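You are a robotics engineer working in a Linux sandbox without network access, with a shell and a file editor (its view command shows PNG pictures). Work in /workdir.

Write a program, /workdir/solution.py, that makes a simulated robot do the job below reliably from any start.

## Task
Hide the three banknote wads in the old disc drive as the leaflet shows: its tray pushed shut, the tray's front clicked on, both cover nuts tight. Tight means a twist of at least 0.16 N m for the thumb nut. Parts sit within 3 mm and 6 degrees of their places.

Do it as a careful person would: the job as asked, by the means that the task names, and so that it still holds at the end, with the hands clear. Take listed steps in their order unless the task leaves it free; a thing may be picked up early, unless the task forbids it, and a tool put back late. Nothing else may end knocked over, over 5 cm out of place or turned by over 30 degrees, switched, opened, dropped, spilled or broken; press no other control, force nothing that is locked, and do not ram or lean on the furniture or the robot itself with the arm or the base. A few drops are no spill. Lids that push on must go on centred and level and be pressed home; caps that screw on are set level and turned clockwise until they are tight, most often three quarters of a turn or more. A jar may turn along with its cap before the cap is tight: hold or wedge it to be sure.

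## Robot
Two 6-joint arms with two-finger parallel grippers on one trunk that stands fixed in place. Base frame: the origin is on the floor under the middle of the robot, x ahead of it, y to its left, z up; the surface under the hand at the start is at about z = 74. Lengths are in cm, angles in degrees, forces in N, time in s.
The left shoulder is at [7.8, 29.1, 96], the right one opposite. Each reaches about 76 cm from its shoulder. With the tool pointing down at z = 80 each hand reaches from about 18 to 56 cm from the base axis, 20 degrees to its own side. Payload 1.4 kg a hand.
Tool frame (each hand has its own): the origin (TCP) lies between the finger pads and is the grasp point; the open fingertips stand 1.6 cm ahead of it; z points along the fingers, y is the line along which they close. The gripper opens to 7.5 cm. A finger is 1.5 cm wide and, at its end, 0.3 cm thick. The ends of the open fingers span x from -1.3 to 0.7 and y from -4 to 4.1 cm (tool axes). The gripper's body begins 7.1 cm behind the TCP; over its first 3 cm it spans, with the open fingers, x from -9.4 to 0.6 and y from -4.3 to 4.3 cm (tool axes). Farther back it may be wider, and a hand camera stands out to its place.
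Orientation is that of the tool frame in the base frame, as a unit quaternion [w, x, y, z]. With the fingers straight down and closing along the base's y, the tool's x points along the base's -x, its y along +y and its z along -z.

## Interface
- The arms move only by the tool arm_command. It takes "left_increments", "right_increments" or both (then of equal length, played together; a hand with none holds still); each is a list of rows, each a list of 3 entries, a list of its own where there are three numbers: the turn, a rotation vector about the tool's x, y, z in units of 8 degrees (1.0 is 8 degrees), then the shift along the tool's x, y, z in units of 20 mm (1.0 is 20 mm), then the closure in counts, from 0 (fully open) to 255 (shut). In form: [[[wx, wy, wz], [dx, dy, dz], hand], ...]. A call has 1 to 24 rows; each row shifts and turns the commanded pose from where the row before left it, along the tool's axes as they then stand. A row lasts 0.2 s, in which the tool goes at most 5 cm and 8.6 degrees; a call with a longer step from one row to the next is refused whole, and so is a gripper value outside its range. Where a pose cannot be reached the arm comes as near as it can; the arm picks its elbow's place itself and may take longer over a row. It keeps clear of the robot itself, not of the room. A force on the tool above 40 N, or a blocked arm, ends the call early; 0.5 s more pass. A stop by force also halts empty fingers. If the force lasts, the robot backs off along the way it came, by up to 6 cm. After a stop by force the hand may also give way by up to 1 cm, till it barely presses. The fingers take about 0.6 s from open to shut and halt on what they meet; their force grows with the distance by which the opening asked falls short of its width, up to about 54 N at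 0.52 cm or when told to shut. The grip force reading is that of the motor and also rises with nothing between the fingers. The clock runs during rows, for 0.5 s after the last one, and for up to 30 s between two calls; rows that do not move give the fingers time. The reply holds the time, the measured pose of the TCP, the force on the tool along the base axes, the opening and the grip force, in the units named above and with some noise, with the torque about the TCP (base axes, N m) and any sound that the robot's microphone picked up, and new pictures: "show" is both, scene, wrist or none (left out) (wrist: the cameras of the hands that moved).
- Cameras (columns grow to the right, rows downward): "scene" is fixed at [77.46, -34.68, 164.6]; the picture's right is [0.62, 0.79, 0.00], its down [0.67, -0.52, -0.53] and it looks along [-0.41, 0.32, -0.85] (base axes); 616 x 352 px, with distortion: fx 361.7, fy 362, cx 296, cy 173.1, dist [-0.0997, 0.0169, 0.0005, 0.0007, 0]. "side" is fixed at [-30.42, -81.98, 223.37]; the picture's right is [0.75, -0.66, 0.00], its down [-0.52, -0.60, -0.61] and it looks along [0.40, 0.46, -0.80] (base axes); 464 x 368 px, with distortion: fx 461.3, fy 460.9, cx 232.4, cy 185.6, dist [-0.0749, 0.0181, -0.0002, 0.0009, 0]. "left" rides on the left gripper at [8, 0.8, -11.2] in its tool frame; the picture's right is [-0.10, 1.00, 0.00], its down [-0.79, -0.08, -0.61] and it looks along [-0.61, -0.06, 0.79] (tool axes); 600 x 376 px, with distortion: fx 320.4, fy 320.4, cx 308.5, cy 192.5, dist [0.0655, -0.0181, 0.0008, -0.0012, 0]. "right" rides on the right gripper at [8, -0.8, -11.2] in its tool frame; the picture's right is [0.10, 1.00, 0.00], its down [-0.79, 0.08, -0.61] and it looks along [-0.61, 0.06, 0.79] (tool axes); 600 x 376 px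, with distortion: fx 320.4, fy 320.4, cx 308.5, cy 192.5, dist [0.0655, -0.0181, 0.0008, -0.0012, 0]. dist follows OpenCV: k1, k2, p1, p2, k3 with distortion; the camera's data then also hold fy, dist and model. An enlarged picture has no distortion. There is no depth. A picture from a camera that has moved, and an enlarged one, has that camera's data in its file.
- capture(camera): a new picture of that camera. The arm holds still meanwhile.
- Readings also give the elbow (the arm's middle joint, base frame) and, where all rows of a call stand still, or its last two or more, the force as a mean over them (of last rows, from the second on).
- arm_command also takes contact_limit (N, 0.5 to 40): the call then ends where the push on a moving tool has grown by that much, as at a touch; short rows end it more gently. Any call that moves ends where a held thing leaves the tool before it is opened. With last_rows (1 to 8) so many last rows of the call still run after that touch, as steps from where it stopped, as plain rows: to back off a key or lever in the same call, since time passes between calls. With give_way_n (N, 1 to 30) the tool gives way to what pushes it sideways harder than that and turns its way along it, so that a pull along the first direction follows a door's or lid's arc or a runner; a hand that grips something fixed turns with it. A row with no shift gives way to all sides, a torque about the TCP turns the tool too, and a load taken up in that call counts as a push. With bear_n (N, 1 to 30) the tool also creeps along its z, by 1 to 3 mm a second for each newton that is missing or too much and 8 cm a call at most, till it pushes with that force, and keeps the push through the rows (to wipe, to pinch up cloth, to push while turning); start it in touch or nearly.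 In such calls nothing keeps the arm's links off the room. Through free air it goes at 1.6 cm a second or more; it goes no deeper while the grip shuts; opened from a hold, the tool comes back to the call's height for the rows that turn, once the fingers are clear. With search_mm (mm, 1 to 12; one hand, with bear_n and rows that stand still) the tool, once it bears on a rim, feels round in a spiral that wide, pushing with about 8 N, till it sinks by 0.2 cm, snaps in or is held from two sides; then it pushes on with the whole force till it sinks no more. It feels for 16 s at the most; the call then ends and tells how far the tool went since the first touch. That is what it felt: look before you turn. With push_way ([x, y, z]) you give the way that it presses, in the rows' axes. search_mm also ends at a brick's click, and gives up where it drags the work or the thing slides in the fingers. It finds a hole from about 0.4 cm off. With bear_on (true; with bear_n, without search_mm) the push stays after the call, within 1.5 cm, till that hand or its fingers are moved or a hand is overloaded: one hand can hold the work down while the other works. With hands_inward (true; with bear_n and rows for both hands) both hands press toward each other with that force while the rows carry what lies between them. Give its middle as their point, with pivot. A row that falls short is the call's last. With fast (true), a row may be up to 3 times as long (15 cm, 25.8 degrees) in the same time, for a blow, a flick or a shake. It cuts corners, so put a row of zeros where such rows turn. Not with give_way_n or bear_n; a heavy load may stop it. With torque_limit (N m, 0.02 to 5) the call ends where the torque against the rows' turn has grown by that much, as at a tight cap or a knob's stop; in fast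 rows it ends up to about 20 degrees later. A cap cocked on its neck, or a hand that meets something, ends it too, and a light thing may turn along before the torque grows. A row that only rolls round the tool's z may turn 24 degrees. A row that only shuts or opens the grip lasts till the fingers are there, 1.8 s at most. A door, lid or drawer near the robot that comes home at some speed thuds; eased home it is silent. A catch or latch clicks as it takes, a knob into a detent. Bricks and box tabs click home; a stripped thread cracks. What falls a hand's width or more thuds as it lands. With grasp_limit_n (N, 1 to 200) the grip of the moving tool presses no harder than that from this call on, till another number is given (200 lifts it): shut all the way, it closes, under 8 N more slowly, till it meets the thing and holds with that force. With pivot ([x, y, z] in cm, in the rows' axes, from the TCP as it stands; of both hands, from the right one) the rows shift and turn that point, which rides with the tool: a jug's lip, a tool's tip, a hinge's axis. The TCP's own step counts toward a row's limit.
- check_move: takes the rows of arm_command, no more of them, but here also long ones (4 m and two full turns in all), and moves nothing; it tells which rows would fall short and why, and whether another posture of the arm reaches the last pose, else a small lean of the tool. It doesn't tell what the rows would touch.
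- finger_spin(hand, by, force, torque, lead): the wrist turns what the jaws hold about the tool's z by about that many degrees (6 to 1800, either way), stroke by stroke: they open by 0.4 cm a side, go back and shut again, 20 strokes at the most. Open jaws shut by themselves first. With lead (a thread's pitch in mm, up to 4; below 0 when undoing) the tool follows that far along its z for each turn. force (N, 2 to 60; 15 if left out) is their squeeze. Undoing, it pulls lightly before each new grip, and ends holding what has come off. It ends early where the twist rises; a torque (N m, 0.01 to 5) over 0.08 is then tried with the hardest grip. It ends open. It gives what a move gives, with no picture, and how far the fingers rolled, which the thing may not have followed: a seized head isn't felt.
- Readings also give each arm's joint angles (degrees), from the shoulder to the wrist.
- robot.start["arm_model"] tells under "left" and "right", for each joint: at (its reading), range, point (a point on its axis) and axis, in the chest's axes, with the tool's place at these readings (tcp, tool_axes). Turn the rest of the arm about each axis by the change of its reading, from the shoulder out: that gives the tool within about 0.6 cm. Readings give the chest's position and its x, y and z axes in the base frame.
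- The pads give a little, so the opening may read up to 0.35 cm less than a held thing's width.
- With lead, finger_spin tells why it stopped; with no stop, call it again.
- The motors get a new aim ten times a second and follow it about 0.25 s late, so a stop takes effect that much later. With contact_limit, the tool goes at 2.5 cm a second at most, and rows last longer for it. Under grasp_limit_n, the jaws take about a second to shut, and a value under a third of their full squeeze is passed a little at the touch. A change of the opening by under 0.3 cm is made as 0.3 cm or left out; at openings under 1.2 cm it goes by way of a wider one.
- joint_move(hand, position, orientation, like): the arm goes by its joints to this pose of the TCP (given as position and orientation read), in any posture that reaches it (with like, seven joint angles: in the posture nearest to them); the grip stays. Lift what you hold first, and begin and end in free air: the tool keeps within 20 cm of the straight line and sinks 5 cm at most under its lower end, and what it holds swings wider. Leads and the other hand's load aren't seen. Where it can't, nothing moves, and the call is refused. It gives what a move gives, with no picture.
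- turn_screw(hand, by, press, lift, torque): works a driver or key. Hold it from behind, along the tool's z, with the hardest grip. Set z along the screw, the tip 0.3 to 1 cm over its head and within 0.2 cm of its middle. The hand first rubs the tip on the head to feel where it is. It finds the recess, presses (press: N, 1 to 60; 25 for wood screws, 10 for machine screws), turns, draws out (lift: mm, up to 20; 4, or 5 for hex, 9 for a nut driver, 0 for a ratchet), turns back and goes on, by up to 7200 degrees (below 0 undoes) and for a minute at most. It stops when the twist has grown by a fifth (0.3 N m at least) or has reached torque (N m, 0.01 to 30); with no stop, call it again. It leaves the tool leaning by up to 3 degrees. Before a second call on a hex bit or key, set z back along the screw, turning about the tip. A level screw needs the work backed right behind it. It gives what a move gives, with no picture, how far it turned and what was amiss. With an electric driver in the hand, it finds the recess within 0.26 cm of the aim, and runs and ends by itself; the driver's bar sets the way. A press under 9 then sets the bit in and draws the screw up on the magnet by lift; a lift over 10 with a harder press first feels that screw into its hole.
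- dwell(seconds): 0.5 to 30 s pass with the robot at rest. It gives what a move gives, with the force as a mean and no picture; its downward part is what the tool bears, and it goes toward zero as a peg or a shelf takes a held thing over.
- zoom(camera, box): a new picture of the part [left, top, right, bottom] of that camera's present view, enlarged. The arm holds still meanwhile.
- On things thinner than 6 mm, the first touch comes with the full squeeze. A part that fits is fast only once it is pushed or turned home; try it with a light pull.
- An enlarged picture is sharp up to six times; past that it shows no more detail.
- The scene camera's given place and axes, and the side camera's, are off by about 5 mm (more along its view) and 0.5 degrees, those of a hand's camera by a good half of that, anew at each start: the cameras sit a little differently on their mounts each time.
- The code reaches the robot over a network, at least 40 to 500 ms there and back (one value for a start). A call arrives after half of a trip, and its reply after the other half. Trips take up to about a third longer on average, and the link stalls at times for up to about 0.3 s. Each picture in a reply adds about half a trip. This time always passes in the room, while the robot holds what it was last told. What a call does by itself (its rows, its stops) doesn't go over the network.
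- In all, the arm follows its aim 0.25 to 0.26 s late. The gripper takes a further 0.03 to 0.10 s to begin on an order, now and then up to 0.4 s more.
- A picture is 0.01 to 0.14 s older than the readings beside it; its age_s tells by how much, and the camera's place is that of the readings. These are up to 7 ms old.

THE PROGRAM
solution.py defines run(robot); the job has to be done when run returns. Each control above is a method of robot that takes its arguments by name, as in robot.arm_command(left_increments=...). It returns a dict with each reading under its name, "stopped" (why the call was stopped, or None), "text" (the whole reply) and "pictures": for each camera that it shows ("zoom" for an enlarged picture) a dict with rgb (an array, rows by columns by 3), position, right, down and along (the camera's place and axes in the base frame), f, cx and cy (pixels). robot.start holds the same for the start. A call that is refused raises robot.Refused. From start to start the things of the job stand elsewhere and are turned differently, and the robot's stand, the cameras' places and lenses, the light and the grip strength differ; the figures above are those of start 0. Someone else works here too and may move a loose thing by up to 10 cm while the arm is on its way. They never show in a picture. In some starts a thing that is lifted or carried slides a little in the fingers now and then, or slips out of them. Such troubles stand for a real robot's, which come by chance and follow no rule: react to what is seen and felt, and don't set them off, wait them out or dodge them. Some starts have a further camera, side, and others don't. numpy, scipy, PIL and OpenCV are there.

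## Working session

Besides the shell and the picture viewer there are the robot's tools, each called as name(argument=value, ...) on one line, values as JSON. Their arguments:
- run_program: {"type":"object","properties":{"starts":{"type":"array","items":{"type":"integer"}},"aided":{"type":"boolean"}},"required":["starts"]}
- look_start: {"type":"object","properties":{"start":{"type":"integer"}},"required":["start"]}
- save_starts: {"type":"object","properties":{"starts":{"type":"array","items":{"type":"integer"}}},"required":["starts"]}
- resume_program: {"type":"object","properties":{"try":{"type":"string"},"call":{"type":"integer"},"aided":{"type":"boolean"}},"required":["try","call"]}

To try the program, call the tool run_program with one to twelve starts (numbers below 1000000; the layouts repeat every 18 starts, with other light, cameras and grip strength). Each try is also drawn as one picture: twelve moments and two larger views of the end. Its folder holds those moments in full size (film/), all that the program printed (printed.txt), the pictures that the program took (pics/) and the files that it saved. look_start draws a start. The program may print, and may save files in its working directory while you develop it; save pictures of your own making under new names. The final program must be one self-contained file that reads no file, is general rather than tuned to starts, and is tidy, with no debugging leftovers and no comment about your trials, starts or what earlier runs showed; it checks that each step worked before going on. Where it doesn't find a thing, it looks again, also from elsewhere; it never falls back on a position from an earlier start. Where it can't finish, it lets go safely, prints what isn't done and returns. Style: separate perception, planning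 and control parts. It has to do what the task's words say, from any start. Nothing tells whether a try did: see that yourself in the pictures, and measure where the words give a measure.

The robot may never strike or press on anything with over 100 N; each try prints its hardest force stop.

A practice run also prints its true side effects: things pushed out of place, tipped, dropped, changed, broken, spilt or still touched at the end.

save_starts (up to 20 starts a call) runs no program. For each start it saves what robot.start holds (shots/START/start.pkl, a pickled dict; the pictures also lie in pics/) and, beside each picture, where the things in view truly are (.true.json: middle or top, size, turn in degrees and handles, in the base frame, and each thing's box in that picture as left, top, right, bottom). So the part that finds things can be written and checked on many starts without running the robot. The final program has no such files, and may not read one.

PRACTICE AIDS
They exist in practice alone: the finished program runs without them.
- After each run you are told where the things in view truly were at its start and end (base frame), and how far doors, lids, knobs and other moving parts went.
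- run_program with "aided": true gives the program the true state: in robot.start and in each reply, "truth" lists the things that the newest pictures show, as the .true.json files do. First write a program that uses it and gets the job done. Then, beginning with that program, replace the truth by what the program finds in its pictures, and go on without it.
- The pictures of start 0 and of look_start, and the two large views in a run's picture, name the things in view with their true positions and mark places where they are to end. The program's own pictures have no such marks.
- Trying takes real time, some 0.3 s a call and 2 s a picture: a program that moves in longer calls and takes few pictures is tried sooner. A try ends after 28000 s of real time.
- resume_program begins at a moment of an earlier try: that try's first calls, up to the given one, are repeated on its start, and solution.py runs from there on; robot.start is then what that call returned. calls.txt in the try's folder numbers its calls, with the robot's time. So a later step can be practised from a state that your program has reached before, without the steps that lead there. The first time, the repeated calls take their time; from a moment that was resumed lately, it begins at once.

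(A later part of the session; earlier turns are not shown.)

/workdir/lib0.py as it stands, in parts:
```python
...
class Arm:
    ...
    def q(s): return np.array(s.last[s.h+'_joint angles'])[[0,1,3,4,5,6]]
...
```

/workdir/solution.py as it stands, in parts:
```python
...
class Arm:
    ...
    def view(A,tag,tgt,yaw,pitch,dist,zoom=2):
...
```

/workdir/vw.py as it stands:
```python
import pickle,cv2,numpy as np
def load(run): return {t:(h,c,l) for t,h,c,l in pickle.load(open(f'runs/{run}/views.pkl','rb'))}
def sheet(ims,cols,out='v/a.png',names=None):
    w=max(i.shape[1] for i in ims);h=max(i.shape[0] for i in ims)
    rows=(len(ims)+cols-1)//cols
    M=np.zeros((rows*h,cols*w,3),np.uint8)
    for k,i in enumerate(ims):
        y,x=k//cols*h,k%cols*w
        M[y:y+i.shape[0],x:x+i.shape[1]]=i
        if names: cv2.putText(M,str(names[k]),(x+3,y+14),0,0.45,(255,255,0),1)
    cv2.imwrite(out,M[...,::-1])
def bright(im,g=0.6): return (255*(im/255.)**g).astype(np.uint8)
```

View /workdir/v/a.png

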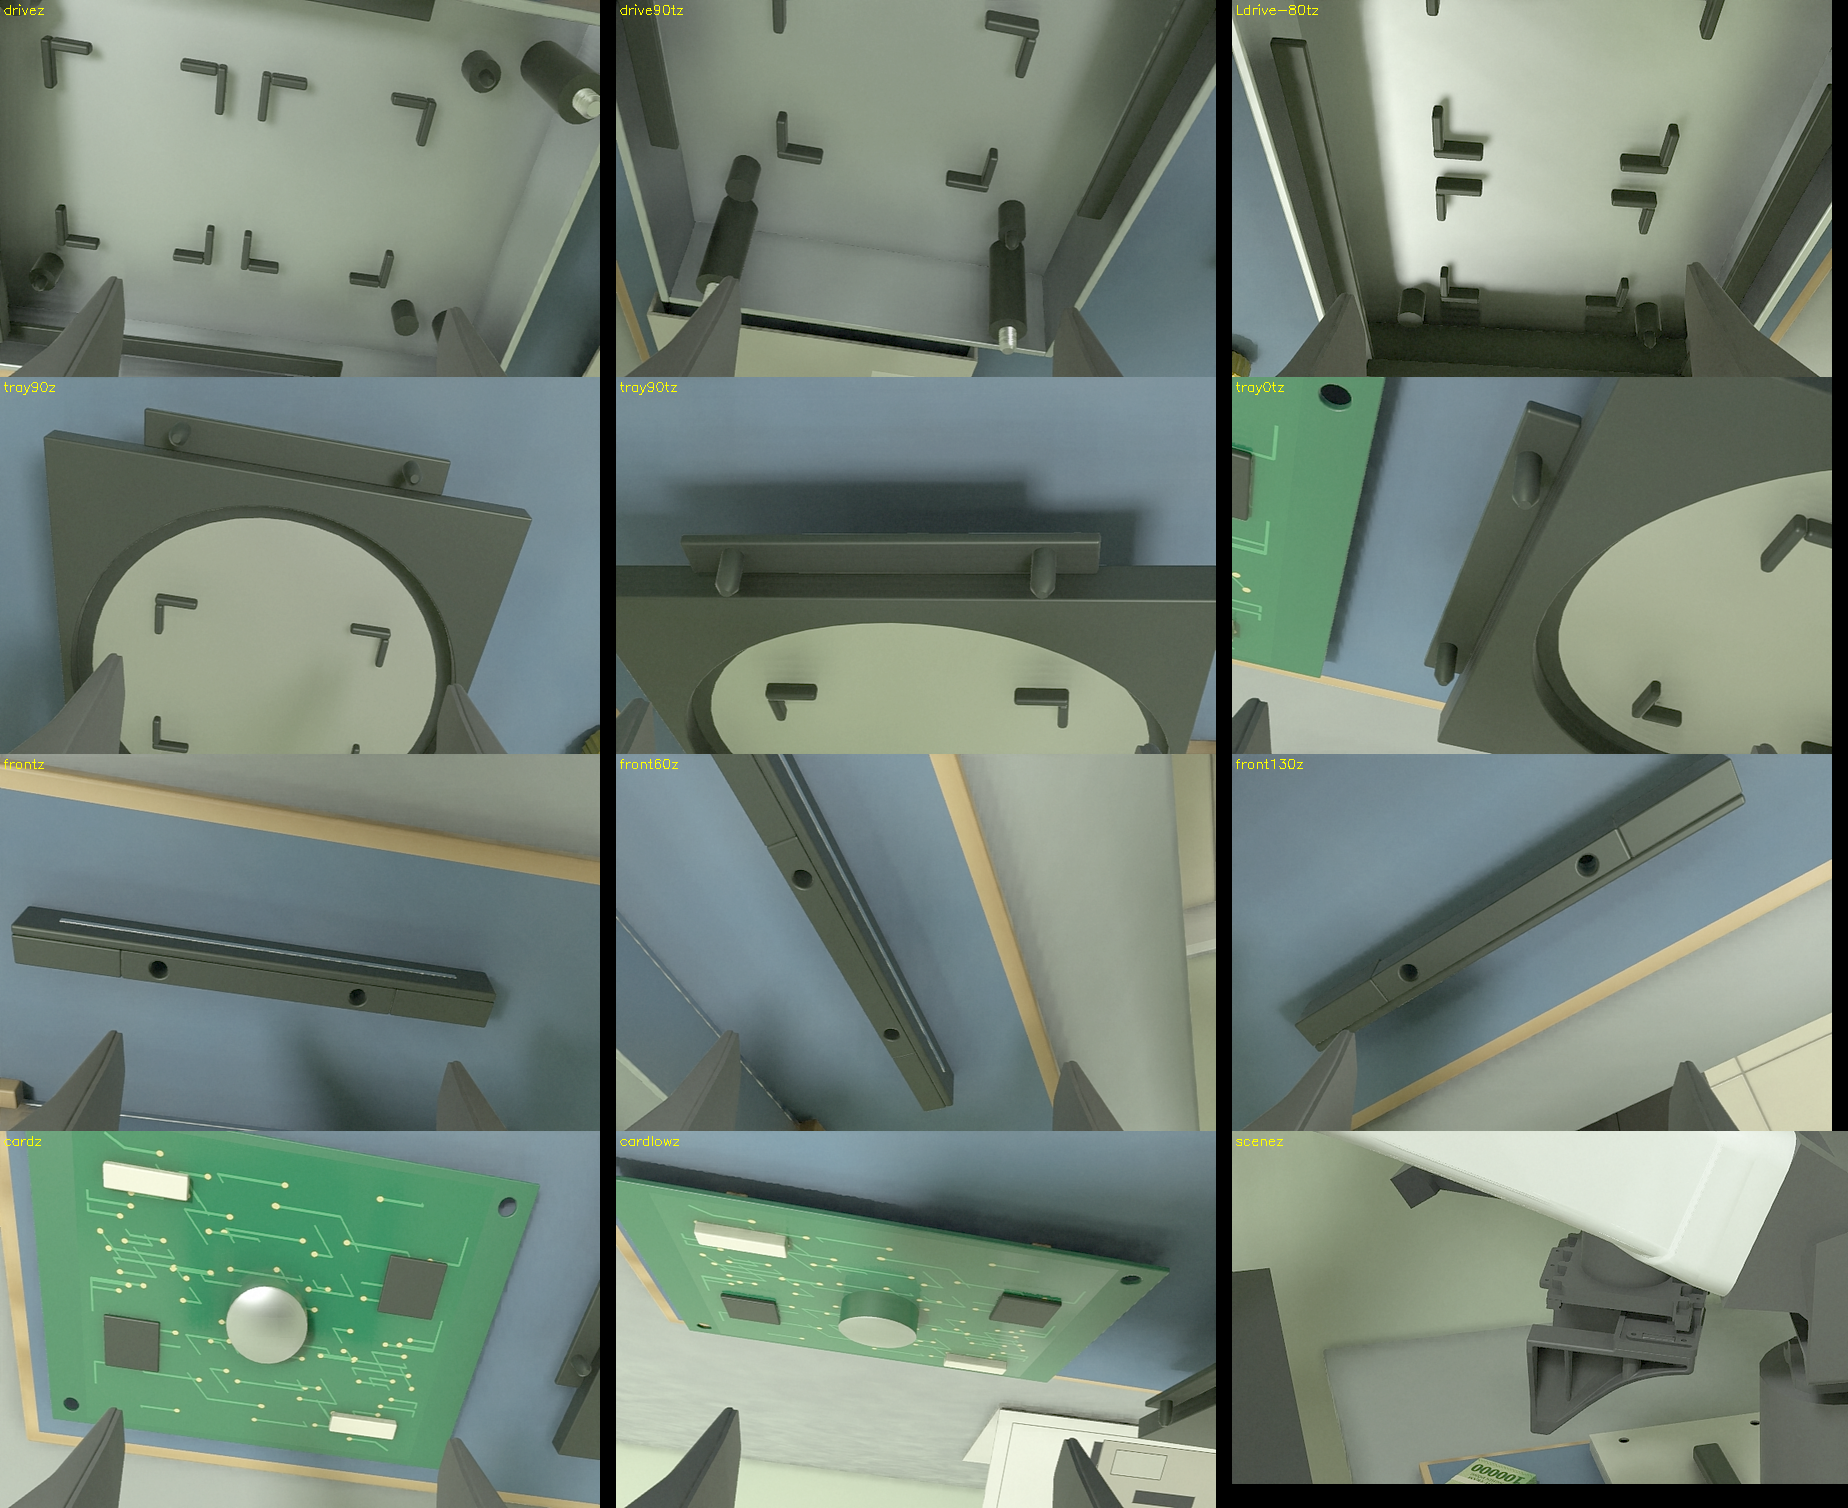

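```bash
cd /workdir; cat >> vw.py <<'E'
def proj(c,P):
    d=np.asarray(P,float)-c['position'];z=d@c['along'];x=d@c['right']/z;y=d@c['down']/z
    k=c.get('dist')
    if k is not None:
        r2=x*x+y*y;f=1+k[0]*r2+k[1]*r2*r2
        x,y=x*f+2*k[2]*x*y+k[3]*(r2+2*x*x),y*f+k[2]*(r2+2*y*y)+2*k[3]*x*y
    return np.stack([x*c['f']+c['cx'],y*c.get('fy',c['f'])+c['cy']],-1)
def ortho(c,O,z,xr,yr,s=30,grid=True):
    xs=np.arange(xr[0],xr[1],1/s);ys=np.arange(yr[0],yr[1],1/s)
    X,Y=np.meshgrid(xs,ys,indexing='ij')
    uv=proj(c,np.stack([X,Y,X*0+z],-1)+O).astype(np.float32)
    im=cv2.remap(bright(c['rgb']),uv[...,0],uv[...,1],cv2.INTER_CUBIC)
    if grid:
        for x in range(int(xr[0]),int(xr[1])+1):
            for y in range(int(yr[0]),int(yr[1])+1):
                cv2.circle(im,(int((y-yr[0])*s),int((x-xr[0])*s)),1,(255,0,0) if (x%5 or y%5) else (255,255,0),-1)
        for x in range(int(xr[0]),int(xr[1])+1,2): cv2.putText(im,str(x),(0,int((x-xr[0])*s)+4),0,.4,(255,255,0))
        for y in range(int(yr[0]),int(yr[1])+1,2): cv2.putText(im,str(y),(int((y-yr[0])*s)-4,10),0,.4,(255,255,0))
    return im
E
python3 - <<'E'
from vw import *
V=load('007_start12');O=np.array([43.3,-7,74.8])
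ims=[ortho(V['drive'][1],O,.3,(-10,10),(-14,14)),ortho(V['drive'][1],O,4.2,(-10,10),(-14,14)),ortho(V['tray'][1],O,3.0,(-10,10),(-28,0)),ortho(V['tray90'][1],O,3.0,(-10,10),(-28,0)),ortho(V['card'][1],O+[4,-33.5,0],.9,(-10,10),(-14,14)),ortho(V['cover'][1],O+[2,25.1,0],1.2,(-10,10),(-14,14))]
sheet(ims,2)
E
```

```text
(no output)
```

View /workdir/v/a.png

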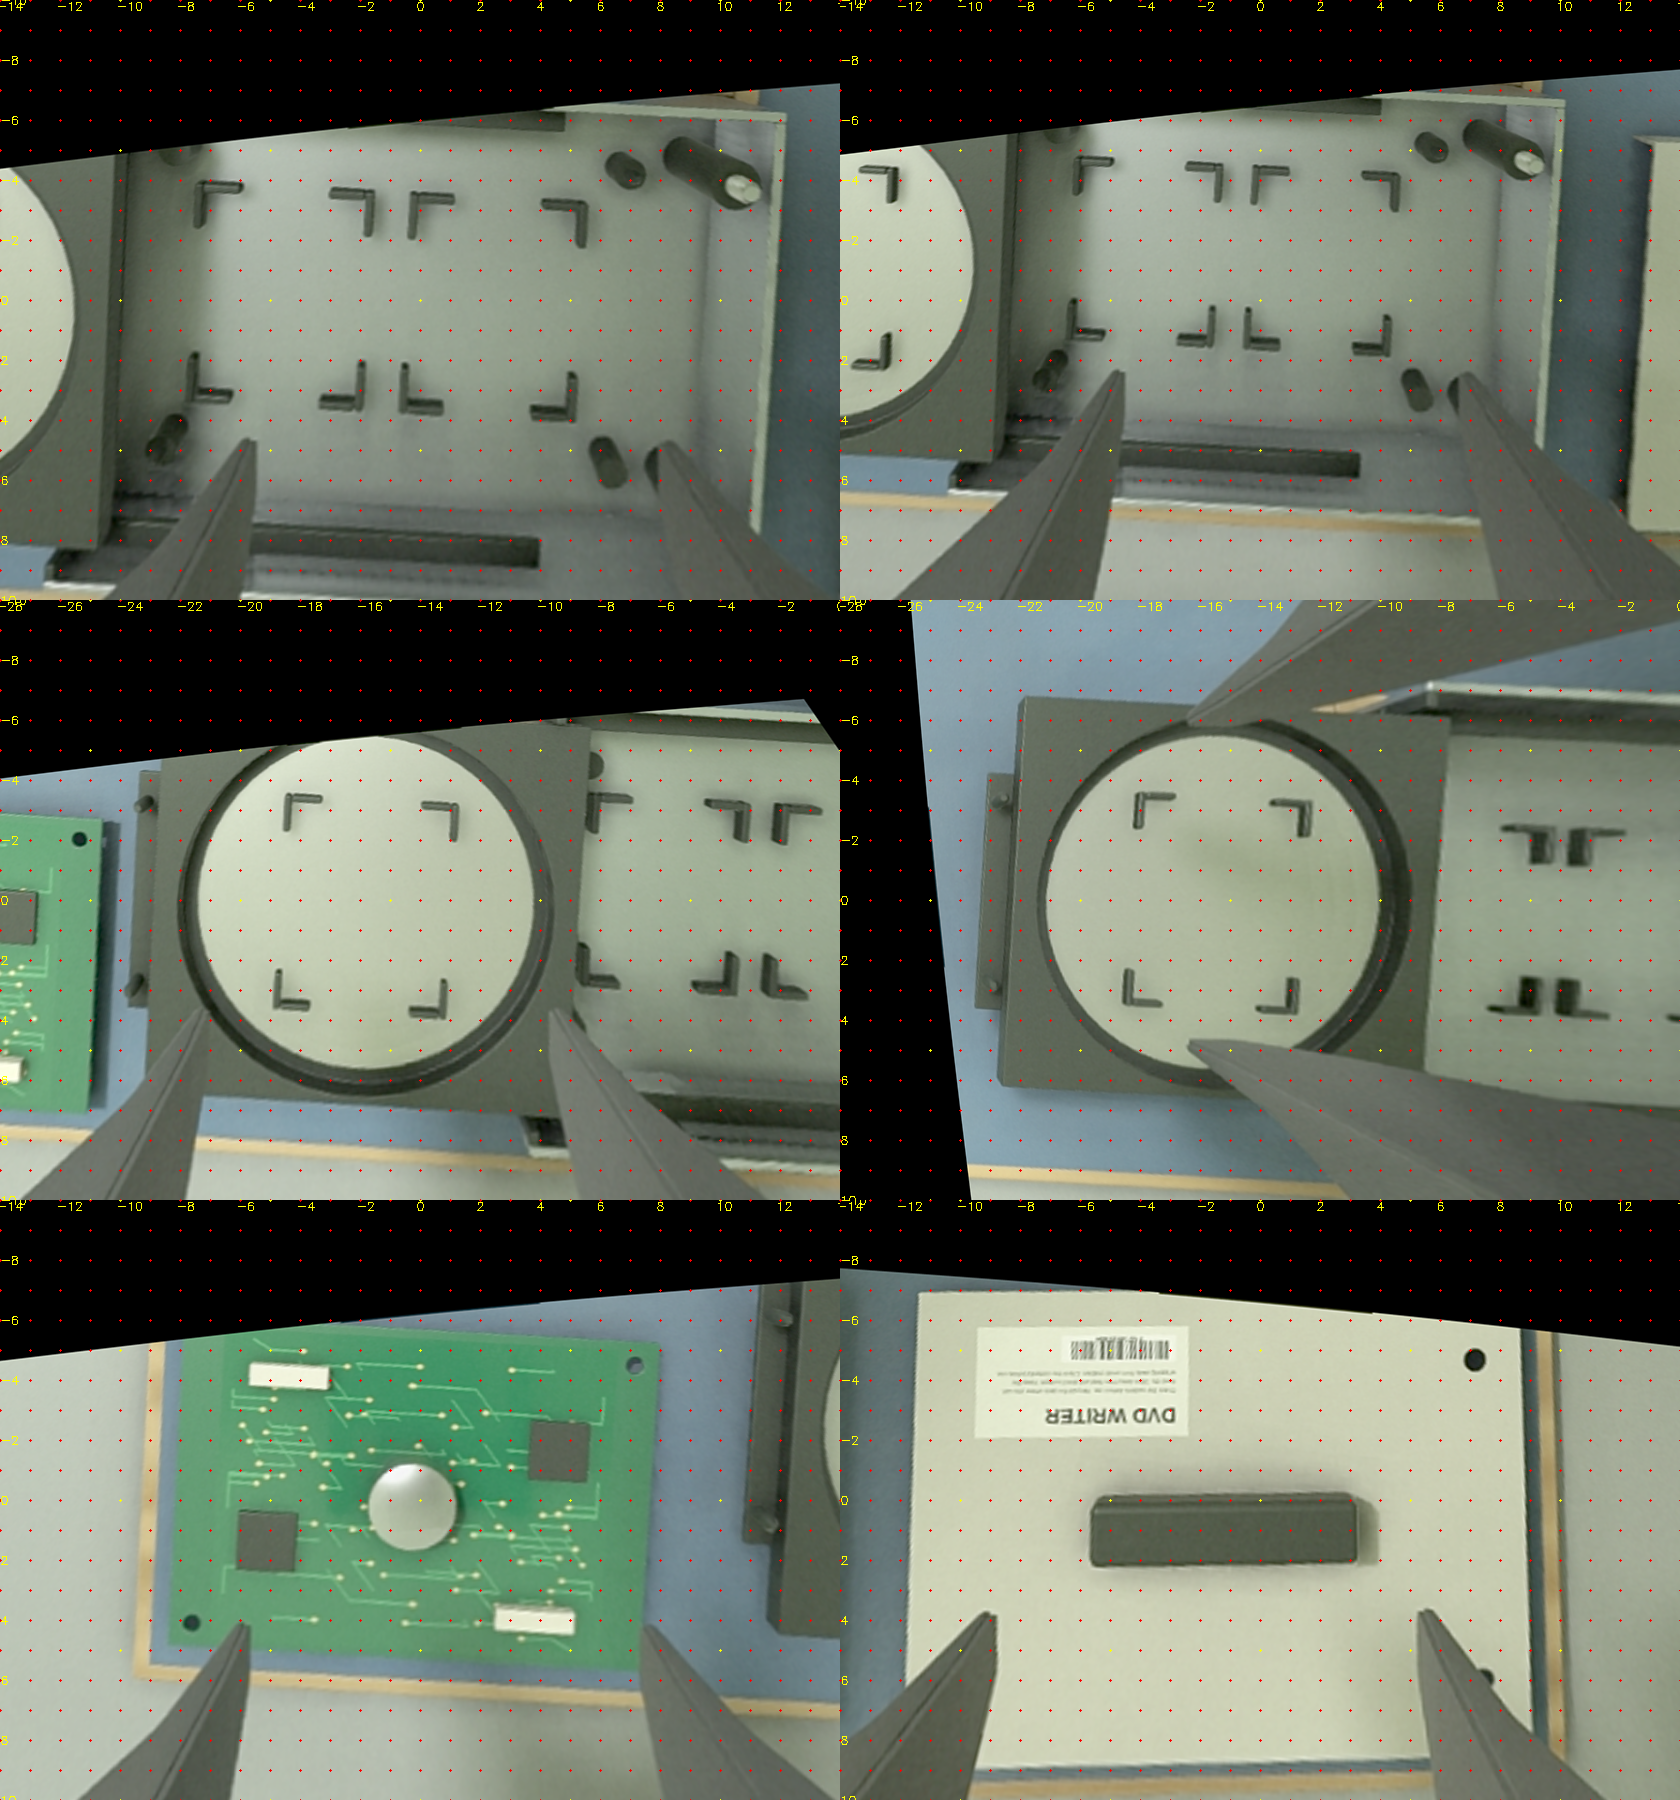

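```bash
mkdir -p /workdir/src; cd /workdir; cat > src/a_base.py <<'E'
"""Hides three banknote wads in an old disc drive and closes it up, step by step as the leaflet shows.

Parts of this file: geometry, models, perception, planning, control, the job.
Lengths are in cm and angles in degrees. The world frame has its origin on the parts board under the middle of
the drive; y runs from the tray to the studs and z points up.
"""
import itertools

import cv2
import numpy as np
from scipy.spatial.transform import Rotation


# ======================================================================================================================
# Geometry
# ======================================================================================================================

UP = np.array([0.0, 0.0, 1.0])
DOWN = np.diag([-1.0, 1.0, -1.0])


def turn(x=0.0, y=0.0, z=0.0):
    return cv2.Rodrigues(np.radians([x, y, z]).astype(float))[0]


def turn_vector(R):
    return np.degrees(Rotation.from_matrix(R).as_rotvec())


def pose(p=(0, 0, 0), R=None):
    T = np.eye(4)
    T[:3, 3] = p
    if R is not None:
        T[:3, :3] = R
    return T


def flat_pose(x, y, z, yaw=0.0):
    return pose((x, y, z), turn(z=yaw))


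def inverse(T):
    return pose(-T[:3, :3].T @ T[:3, 3], T[:3, :3].T)


def apply(T, points):
    return np.asarray(points, float) @ T[:3, :3].T + T[:3, 3]


def moved(T, twist):
    """T after a small shift and turn along its own axes."""
    return T @ pose(twist[:3], turn(*twist[3:]))


def twist_between(A, B):
    D = inverse(A) @ B
    return np.r_[D[:3, 3], turn_vector(D[:3, :3])]


def shifted(T, by):
    return pose(by) @ T


def blend(A, B, share):
    return moved(A, twist_between(A, B) * share)


def unit(v):
    return v / np.maximum(np.linalg.norm(v, axis=-1, keepdims=True), 1e-9)


def wrap(angle, period=360.0):
    return (angle + period / 2) % period - period / 2


def yaw_of(T):
    """Heading of a thing, taken from its y axis."""
    return np.degrees(np.arctan2(-T[0, 1], T[1, 1]))


def tilt_of(T):
    return np.degrees(np.arccos(np.clip(T[2, 2], -1, 1)))


def spread(shift, angle):
    """Covariance of a twist with these standard deviations."""
    return np.diag(np.r_[np.broadcast_to(shift, 3), np.broadcast_to(angle, 3)] ** 2.0)


def adjoint(T):
    """Maps a twist along the axes of T to the same motion along the axes of T's parent."""
    A = np.zeros((6, 6))
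    A[:3, :3] = A[3:, 3:] = T[:3, :3]
    A[:3, 3:] = np.radians(np.cross(T[:3, 3], T[:3, :3].T).T)
    return A

E
cat > src/b_shape.py <<'E'

# ======================================================================================================================
# Models
# ======================================================================================================================

BLACK, STEEL, BRIGHT = (36, 37, 38), (135, 138, 142), (200, 203, 206)
BLUE, WOOD, TABLE = (66, 94, 130), (180, 138, 88), (142, 144, 148)
BEIGE, WHITE, BRASS = (172, 168, 160), (215, 212, 200), (150, 112, 36)
GREEN, NOTE_GREEN, NOTE_YELLOW = (42, 112, 70), (130, 165, 110), (195, 200, 155)


class Shape:
    """Coloured boxes and upright cylinders, less upright bores."""

    def __init__(self, boxes=(), cylinders=(), bores=()):
        self.low = np.array([[min(r) for r in b[:3]] for b in boxes], float).reshape(-1, 3)
        self.high = np.array([[max(r) for r in b[:3]] for b in boxes], float).reshape(-1, 3)
        self.cylinders = np.array([(x, y, r, *z) for x, y, r, z, _ in cylinders], float).reshape(-1, 5)
        self.bores = np.array([(x, y, r, *z) for x, y, r, z in bores], float).reshape(-1, 5)
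        self.colours = np.array([part[-1] for part in (*boxes, *cylinders)], float)
        self._sample_edges()

    def _sample_edges(self):
        rows, axes = [], np.eye(3)
        for low, high in zip(self.low, self.high):
            size, middle = high - low, (high + low) / 2
            for along in range(3):
                if size[along] < 0.25:
                    continue
                a, b = (along + 1) % 3, (along + 2) % 3
                count = int(np.clip(np.sqrt(size[along]) * 5 - 1.4, 1, 60) + size[along] / 2)
                for sa, sb, t in itertools.product((-1, 1), (-1, 1), (np.arange(count) + 1) / (count + 1) - 0.5):
                    point = middle + size * (axes[along] * t + (axes[a] * sa + axes[b] * sb) / 2)
                    rows.append((point, axes[along] * size[along] / count, axes[a] * sa, axes[b] * sb))
        for rings, side in ((self.cylinders, 1), (self.bores, -1)):
            for x, y, r, z0, z1 in rings:
                count = int(np.sqrt(r) * 8) * 4
                for angle in np.arange(count) * 2 * np.pi / count:
                    out = np.array([np.cos(angle), np.sin(angle), 0])
                    for z, cap in ((z0, -UP), (z1, UP)):
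                        rows.append(((x, y, z) + out * r, np.cross(UP, out) * 2 * np.pi * r / count, out * side, cap))
        self.points, self.steps, self.face_a, self.face_b = (np.array(column, float) for column in zip(*rows))

    def outline(self, eye):
        """Points on the outline of each part as seen from eye, the step along it and the way out of the part."""
        sight = eye - self.points
        facing_a, facing_b = (sight * self.face_a).sum(1) > 0, (sight * self.face_b).sum(1) > 0
        keep = facing_a != facing_b
        points, steps, outs = [self.points[keep]], [self.steps[keep]], [(self.face_a + self.face_b)[keep]]
        for x, y, r, z0, z1 in self.cylinders:
            toward = eye[:2] - (x, y)
            if z1 - z0 > 0.35 and np.hypot(*toward) > 1.5 * r:
                count = int((z1 - z0) / 0.25)
                for side in (-1, 1):
                    angle = np.arctan2(toward[1], toward[0]) + side * np.arccos(r / np.hypot(*toward))
                    out = np.array([np.cos(angle), np.sin(angle), 0])
                    points.append((x, y, 0) + out * r + np.outer(np.linspace(z0, z1, count + 2)[1:-1], UP))
                    steps.append(np.tile(UP * 0.25, (count, 1)))
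                    outs.append(np.tile(out, (count, 1)))
        return np.vstack(points), np.vstack(steps), np.vstack(outs)

    @staticmethod
    def _through_rings(rings, eye, rays):
        offset = (eye[:2] - rings[:, :2]).astype(np.float32)
        a = (rays[:, :2] ** 2).sum(1)[:, None] + 1e-12
        b = rays[:, :2] @ offset.T
        square = b * b - a * ((offset ** 2).sum(1) - rings[:, 2] ** 2)
        root = np.sqrt(np.maximum(square, 0))
        z0, z1 = (rings[:, 3] - eye[2]) / rays[:, 2:], (rings[:, 4] - eye[2]) / rays[:, 2:]
        enter = np.maximum((-b - root) / a, np.minimum(z0, z1))
        return np.where(square > 0, enter, np.inf), np.minimum((-b + root) / a, np.maximum(z0, z1))

    def cast(self, eye, rays):
        """Distance to the first surface along each ray, and its colour."""
        rays = np.where(abs(rays) < 1e-7, 1e-7, rays).astype(np.float32)
        enter, leave = -np.inf, np.inf
        for axis in range(3):
            a = np.float32(self.low[:, axis] - eye[axis]) / rays[:, axis, None]
            b = np.float32(self.high[:, axis] - eye[axis]) / rays[:, axis, None]
            enter, leave = np.maximum(enter, np.minimum(a, b)), np.minimum(leave, np.maximum(a, b))
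        rings = self._through_rings(self.cylinders, eye, rays)
        enter, leave = np.hstack([enter, rings[0]]), np.hstack([leave, rings[1]])
        for start, end in zip(*(t.T[:, :, None] for t in self._through_rings(self.bores, eye, rays))):
            enter = np.where((enter > start - 1e-3) & (enter < end), end + 1e-3, enter)
        depth = np.where((enter < leave) & (enter > 0), enter, np.inf)
        return depth.min(1), self.colours[depth.argmin(1)]

E
cat > src/d_track.py <<'E'

# ======================================================================================================================
# Perception
# ======================================================================================================================

class Body:
    """A shape with a pose, in the world or (when held) in the hand. With a spread, a fit may move it."""

    def __init__(self, shape, place=None, spread=None, held=False):
        self.shape, self.spread, self.held = shape, spread, held
        self.pose = np.eye(4) if place is None else place
        self.match, self.seen, self.doubt = 0.0, 0.0, spread


class View:
    """One picture with its lens, and the pose of what carries the camera."""

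    def __init__(self, picture, carrier, mount=None):
        self.rgb = picture["rgb"].astype(np.float32)
        self.focal = np.array([picture["f"], picture.get("fy", picture["f"])])
        self.centre = np.array([picture["cx"], picture["cy"]])
        self.dist = picture.get("dist", np.zeros(5))
        self.carrier = carrier
        self.mount = np.eye(4) if mount is None else mount
        self.usable = np.ones(self.rgb.shape[:2], np.uint8)
        self.smooth = cv2.GaussianBlur(self.rgb, (0, 0), 0.7)
        self.doubt = None

    @property
    def camera(self):
        return self.carrier @ self.mount

    def pixels(self, local):
        depth = np.maximum(local[..., 2], 1e-3)
        x, y = np.clip(local[..., 0] / depth, -1.5, 1.5), np.clip(local[..., 1] / depth, -1.5, 1.5)
        k1, k2, p1, p2 = self.dist[:4]
        r2 = np.minimum(x * x + y * y, 2.0)
        radial = 1 + k1 * r2 + k2 * r2 * r2
        u = x * radial + 2 * p1 * x * y + p2 * (r2 + 2 * x * x)
        v = y * radial + p1 * (r2 + 2 * y * y) + 2 * p2 * x * y
        return np.stack([u, v], -1) * self.focal + self.centre

    def project(self, points):
        return self.pixels(apply(inverse(self.camera), points))

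    def to_camera(self, body):
        return inverse(self.mount if body.held else self.camera) @ body.pose

    def sample(self, image, pixels, mode=cv2.INTER_LINEAR):
        grid = pixels.astype(np.float32)
        return cv2.remap(image, grid[..., 0], grid[..., 1], mode, borderMode=cv2.BORDER_CONSTANT)

    def shows(self, pixels):
        column, row = np.round(pixels[..., 0]).astype(int), np.round(pixels[..., 1]).astype(int)
        height, width = self.usable.shape
        inside = (column > 1) & (column < width - 2) & (row > 1) & (row < height - 2)
        return inside & (self.usable[row * inside, column * inside] > 0)

    def hide(self, local, margin):
        """Marks the hull of these points (camera axes) as not usable."""
        hull = cv2.convexHull(np.round(self.pixels(local)).astype(np.int32))
        cv2.fillConvexPoly(self.usable, hull, 0)
        cv2.polylines(self.usable, [hull], True, 0, max(1, int(2 * margin * self.focal[0] / 320)))

    def cast(self, bodies, rays):
        depth, colour = np.full(len(rays), np.inf), np.tile(np.array(TABLE, float), (len(rays), 1))
        for body in bodies:
            back = inverse(self.to_camera(body))
            distance, found = body.shape.cast(back[:3, 3], rays @ back[:3, :3].T)
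            nearer = distance < depth
            depth[nearer], colour[nearer] = distance[nearer], found[nearer]
        return depth, colour


class Edges:
    """The outline points of a body that a view should show, with the colour step expected across each."""

    def __init__(self, view, body, scene):
        to_camera = view.to_camera(body)
        points, steps, outs = body.shape.outline(inverse(to_camera)[:3, 3])
        local = apply(to_camera, points)
        self.index = np.flatnonzero((local[:, 2] > 3) & view.shows(view.pixels(local)))
        local, steps, outs = local[self.index], steps[self.index], outs[self.index]
        distance, rays = np.linalg.norm(local, axis=1), unit(local)
        across = unit(np.cross(rays, steps @ to_camera[:3, :3].T))
        across *= np.sign((across * (outs @ to_camera[:3, :3].T)).sum(1, keepdims=True))
        offsets = np.array([-0.002 * 320, -1.3, 1.3]) / view.focal[0] * np.array([0.1, 1, 1])
        depth, colour = view.cast(scene, unit(np.vstack([rays + across * offset for offset in offsets])))
        colour = colour.reshape(3, -1, 3)
        contrast = (colour[2] - colour[1]) / (colour[2] + colour[1] + 30)
        keep = (abs(depth[:len(rays)] - distance) < 0.12) & (np.linalg.norm(contrast, axis=1) > 0.13)
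        keep &= abs(colour[0] - colour[1]).sum(1) < 1
        self.body, self.index = body, self.index[keep]
        self.points, self.steps, self.outs = points[self.index], steps[keep], outs[keep]
        self.contrast = unit(contrast[keep])

    def in_picture(self, view):
        """Pixels, outward normals and weights of the points."""
        to_camera = view.to_camera(self.body)
        pixels = view.pixels(apply(to_camera, self.points))
        along = (view.pixels(apply(to_camera, self.points + self.steps * 0.1)) - pixels) * 10
        normals = unit(along[:, ::-1] * (1, -1))
        out = view.pixels(apply(to_camera, self.points + self.outs * 0.01)) - pixels
        normals *= np.where((out * normals).sum(1, keepdims=True) < 0, -1, 1)
        return pixels, normals, np.minimum(1.0, np.linalg.norm(along, axis=1) / 6)

    def search(self, view, reach):
        """Finds the edge across each point. Returns the found pixels, the normals and a weight for each."""
        pixels, normals, weights = self.in_picture(view)
        if not len(pixels):
            return pixels, normals, weights
        span = np.arange(-int(2 * reach) - 3, int(2 * reach) + 4)
        line = pixels[:, None] + normals[:, None] * span[:, None]
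        sideways = normals[:, None, ::-1] * (1.2, -1.2)
        profile = sum(view.sample(view.smooth, line + sideways * k) for k in (-1, 0, 1)) / 3
        level = cv2.blur(profile, (9, 1), borderType=cv2.BORDER_REPLICATE)[:, 1:-1] + 15
        slope = (profile[:, 2:] - profile[:, :-2]) * view.shows(line)[:, 1:-1, None]
        sharp = (slope * self.contrast[:, None]).sum(2)
        strength = (slope / level * self.contrast[:, None]).sum(2)[:, 1:-1]
        left, middle, right = sharp[:, :-2], sharp[:, 1:-1], sharp[:, 2:]
        peak = (middle >= left) & (middle > right) & (strength > 0.05) & (middle > 4)
        score = peak * strength / (strength * peak + 0.25) * np.exp(-0.5 * (span[2:-2] / reach) ** 2)
        best = (np.arange(len(pixels)), score.argmax(1))
        offset = span[2:-2][best[1]] + (right - left)[best] / np.maximum(2 * (2 * middle - left - right)[best], 1e-6)
        found = peak[best] * np.minimum(1.0, strength[best] / 0.2)
        return pixels + normals * (offset * peak[best])[:, None], normals, weights * found


def track(view, bodies, carrier_spread, reaches=(8, 5, 3, 2, 1.5), others=()):
    """Fits the carrier of the camera and all movable bodies to the edges in a view. others only hide things."""
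    scene = [*bodies, *others]
    movable = [body for body in bodies if body.spread is not None]
    priors = [view.carrier] + [body.pose for body in movable]
    weights = [np.linalg.inv(s) for s in [carrier_spread] + [body.spread for body in movable]]
    size = 6 * len(priors)
    edges = None
    for number, reach in enumerate(reaches):
        if number % 2 == 0:
            edges = [Edges(view, body, scene) for body in bodies]
        found = [e.search(view, reach) for e in edges]
        for softness in (1.0, 0.6, 0.4):
            H, g = np.zeros((size, size)), np.zeros(size)
            for k, now in enumerate([view.carrier] + [body.pose for body in movable]):
                H[6 * k:6 * k + 6, 6 * k:6 * k + 6] = weights[k]
                g[6 * k:6 * k + 6] = weights[k] @ twist_between(now, priors[k])
            for e, (targets, normals, weight) in zip(edges, found):
                to_camera = view.to_camera(e.body)
                local = apply(to_camera, e.points)
                miss = ((targets - view.pixels(local)) * normals).sum(1)
                pull = normals * view.focal / local[:, 2:]
                pull = np.c_[pull, -(pull * local[:, :2]).sum(1) / local[:, 2]]
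                in_camera = np.c_[pull, np.radians(np.cross(local, pull))]
                J = np.zeros((len(miss), size))
                if not e.body.held:
                    J[:, :6] = -in_camera @ adjoint(inverse(view.mount))
                if e.body.spread is not None:
                    k = 6 * movable.index(e.body) + 6
                    J[:, k:k + 6] = in_camera @ adjoint(to_camera)
                weight = weight / (1 + (miss / (reach * softness)) ** 2) ** 2 / (1.0 + 0.4 * reach) ** 2
                H += J.T @ (J * weight[:, None])
                g += J.T @ (miss * weight)
            step = np.linalg.solve(H, g)
            view.carrier = moved(view.carrier, step[:6])
            for k, body in enumerate(movable, 1):
                body.pose = moved(body.pose, step[6 * k:6 * k + 6])
    doubt = np.linalg.inv(H)
    view.doubt = doubt[:6, :6]
    for k, body in enumerate(movable, 1):
        body.doubt = doubt[6 * k:6 * k + 6, 6 * k:6 * k + 6]
    for e, (targets, normals, weight) in zip(edges, found):
        pixels, _, full = e.in_picture(view)
        close = np.exp(-0.5 * (((targets - pixels) * normals).sum(1) / (0.6 + view.focal[0] / 800)) ** 2)
        e.body.seen = full.sum()
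        e.body.match = (weight * close).sum() / (full.sum() + 2)
    return edges

E
cat > pmodel.py <<'E'
exec(open('src/a_base.py').read());exec(open('src/b_shape.py').read());exec(open('src/d_track.py').read())
np.set_printoptions(suppress=True,precision=2,linewidth=200)
P0=dict(bx0=-18.5,bx1=11.5,by0=-43.,by1=37.,inset=.5,wall=4.2,wt=.15,fl=.2,py0=-4.6,py1=2.4,px=3.35,pw=2.7,bt=.2,bl=1.3,bh=.55,
 postx=4.6,posty0=-8.1,posty1=6.7,postr=.45,posth=1.6,pinr=.22,pinh=2.2,sx=5.3,sy=8.6,sr=.65,sh=4.2,studr=.28,railx=6.3,raily=3.5,railz0=2.2,railz1=2.6,raily0=-10,
 tx=6.4,ty0=-22.4,ty1=-8.9,tz0=2.6,tz1=3.6,dy=-15.6,dr=5.6,dz=3.0,rr=6.1,tbh=3.25,tpx=3.35,tpw=2.7,tbl=1.2,lx=4.,ly=-23.6,lz0=2.3,lz1=2.6,lpx=3.,lpy=-23.,lpr=.22,lph=3.5,
 cz=.9,cz0=.74,khz=1.9,kr=1.4,chx=1.7,chy=5.,chs=.95,chz=1.1,cox=4.1,coy=4.1,cow=.3,col=1.3,coz=1.3,hx=4.6,hy=7.4,hr=.3,
 vz=1.2,vw=7.55,vl=10.15,vhx=5.3,vhy=8.5,vhr=.35,hdw=.8,hdl=4.,hdy=0.,hdz=2.7,vt=.15,
 fw=.6,fl2=7.2,fh=1.6,fhx=-.1,fhy=3.,fhr=.28,fsz0=.7,fsz1=.9,fsl=6.,nr=1.17,nh=1.5,nhr=.3,ww=2.55,wl=3.25,wh=1.1,sw=2.55,sl=3.25,sh2=.6)
def brackets(y,px,pw,t,l,z0,z1):
    o=[]
    for a in (-1,1):
        for b in (-1,1):
            o.append(((a*px,a*(px+t)),(y+b*(pw-l),y+b*(pw+t)),(z0,z1),BLACK))
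            o.append(((a*(px-l),a*px),(y+b*pw,y+b*(pw+t)),(z0,z1),BLACK))
    return o
def build(P):
    class p:pass
    for k,v in P.items():setattr(p,k,v)
    S={}
    S['board']=Shape([((p.bx0,p.bx1),(p.by0,p.by1),(-.8,-.02),WOOD),((p.bx0+p.inset,p.bx1-p.inset),(p.by0+p.inset,p.by1-p.inset),(-.1,0),BLUE)])
    B=[((-7.3,7.3),(-10,10),(0,p.fl),STEEL),((-7.3,7.3),(10-p.wt,10),(0,p.wall-.02),STEEL),((-7.3,7.3),(10-p.wt,10),(p.wall-.02,p.wall),BRIGHT)]
    for a in (-1,1):
        B+=[((a*(7.3-p.wt),a*7.3),(-10,10),(0,p.wall-.02),STEEL),((a*(7.3-p.wt),a*7.3),(-10,10),(p.wall-.02,p.wall),BRIGHT),((a*p.railx,a*(7.3-p.wt)),(p.raily0,p.raily),(p.railz0,p.railz1),BLACK)]
    for y in (p.py0,p.py1):B+=brackets(y,p.px,p.pw,p.bt,p.bl,p.fl,p.bh)
    C=[(a*p.postx,y,p.postr,(p.fl,p.posth),BLACK) for a in (-1,1) for y in (p.posty0,p.posty1)]
    C+=[(-p.postx,p.posty1,p.pinr,(p.posth,p.pinh),BLACK),(p.postx,p.posty0,p.pinr,(p.posth,p.pinh),BLACK)]
    for a in (-1,1):C+=[(a*p.sx,p.sy,p.sr,(p.fl,p.sh),BLACK),(a*p.sx,p.sy,p.studr,(p.sh,5.1),BRIGHT)]
    S['drive']=Shape(B,C)
    S['tray']=Shape([((-p.tx,p.tx),(p.ty0,p.ty1),(p.tz0,p.tz1),BLACK),((-p.lx,p.lx),(p.ly,p.ty0),(p.lz0,p.lz1),BLACK)],
        [(a*p.lpx,p.lpy,p.lpr,(p.lz1,p.lph),BLACK) for a in (-1,1)],[(0,p.dy,p.rr,(p.dz-.05,p.tz1))])
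    S['disc']=Shape(brackets(p.dy,p.tpx,p.tpw,p.bt,p.tbl,p.dz,p.tbh),[(0,p.dy,p.dr,(p.dz-.03,p.dz),BEIGE)])
    B=[((-5.6,5.6),(-8,8),(p.cz0,p.cz),GREEN)]
    for a in (-1,1):
        B+=[((a*(p.chx-p.chs),a*(p.chx+p.chs)),(-a*(p.chy-p.chs),-a*(p.chy+p.chs)),(p.cz,p.chz),BLACK),((a*(p.cox-p.cow),a*(p.cox+p.cow)),(a*(p.coy-p.col),a*(p.coy+p.col)),(p.cz,p.coz),WHITE)]
    S['card']=Shape(B,[(0,0,p.kr,(p.cz,p.khz-.02),GREEN),(0,0,p.kr,(p.khz-.02,p.khz),BRIGHT)],[(a*p.hx,-a*p.hy,p.hr,(p.cz0,p.cz)) for a in (-1,1)])
    S['cover']=Shape([((-p.vw,p.vw),(-p.vl,p.vl),(p.vz-p.vt,p.vz),BEIGE),((-p.hdw,p.hdw),(p.hdy-p.hdl,p.hdy+p.hdl),(p.vz,p.hdz),BLACK)]+[((a*p.vw,a*(p.vw-p.vt)),(-p.vl,p.vl),(0,p.vz-p.vt),BEIGE) for a in (-1,1)],[],[(a*p.vhx,p.vhy,p.vhr,(p.vz-p.vt,p.vz)) for a in (-1,1)])
    S['front']=Shape([((-p.fw,p.fw),(-p.fl2,p.fl2),(-p.fh/2,p.fh/2),BLACK),((p.fw,p.fw+.01),(-p.fsl,p.fsl),(p.fsz0-.8,p.fsz1-.8),BRIGHT)],[],[(p.fhx,a*p.fhy,p.fhr,(-p.fh/2,p.fh/2)) for a in (-1,1)])
    S['nut']=Shape([],[(0,0,p.nr,(0,p.nh-.02),(70,62,30)),(0,0,p.nr,(p.nh-.02,p.nh),BRASS),(0,0,p.nhr,(p.nh,p.nh+.003),BLACK)])
    S['wad']=Shape([((-p.wl,p.wl),(-p.ww,p.ww),(0,p.wh),NOTE_GREEN)])
    S['slim']=Shape([((-p.sl,p.sl),(-p.sw,p.sw),(0,p.sh2),NOTE_YELLOW)])
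    return S
def quat(q): return Rotation.from_quat([q[1],q[2],q[3],q[0]]).as_matrix()
def campose(c): return pose(c['position'],Rotation.from_matrix(np.c_[c['right'],c['down'],c['along']]).as_matrix())
def overlay(view,edges,reach=1.5,s=1):
    im=cv2.resize((255*(view.rgb/255)**.6).astype(np.uint8),None,fx=s,fy=s,interpolation=cv2.INTER_CUBIC)
    for e in edges:
        px,n,w=e.in_picture(view);t,_,f=e.search(view,reach)
        for a,b,c,ww in zip(px,t,f,w):
            ok=c>.3*ww and np.linalg.norm(a-b)<1.2
            cv2.circle(im,tuple(np.round(((a+.5)*s-.5)*8).astype(int)),8,(0,255,0) if ok else (255,0,0),-1,cv2.LINE_AA,3)
    return im
E
python3 - <<'E'
import pickle,numpy as np,cv2
from vw import *
ims=[]
for h in ('left','right'):
    A=np.array([pickle.load(open(f'shots/{s}/start.pkl','rb'))['pictures'][h]['rgb'] for s in range(18)]).astype(float)
    ims.append(bright(A.mean(0)))
V=load('007_start12')
ims+=[bright(V['cardlow'][1]['rgb']),bright(V['cover'][1]['rgb'])]
ims=[cv2.resize(i,None,fx=1.5,fy=1.5) for i in ims]
sheet(ims,2)
E
```

```text
(no output)
```

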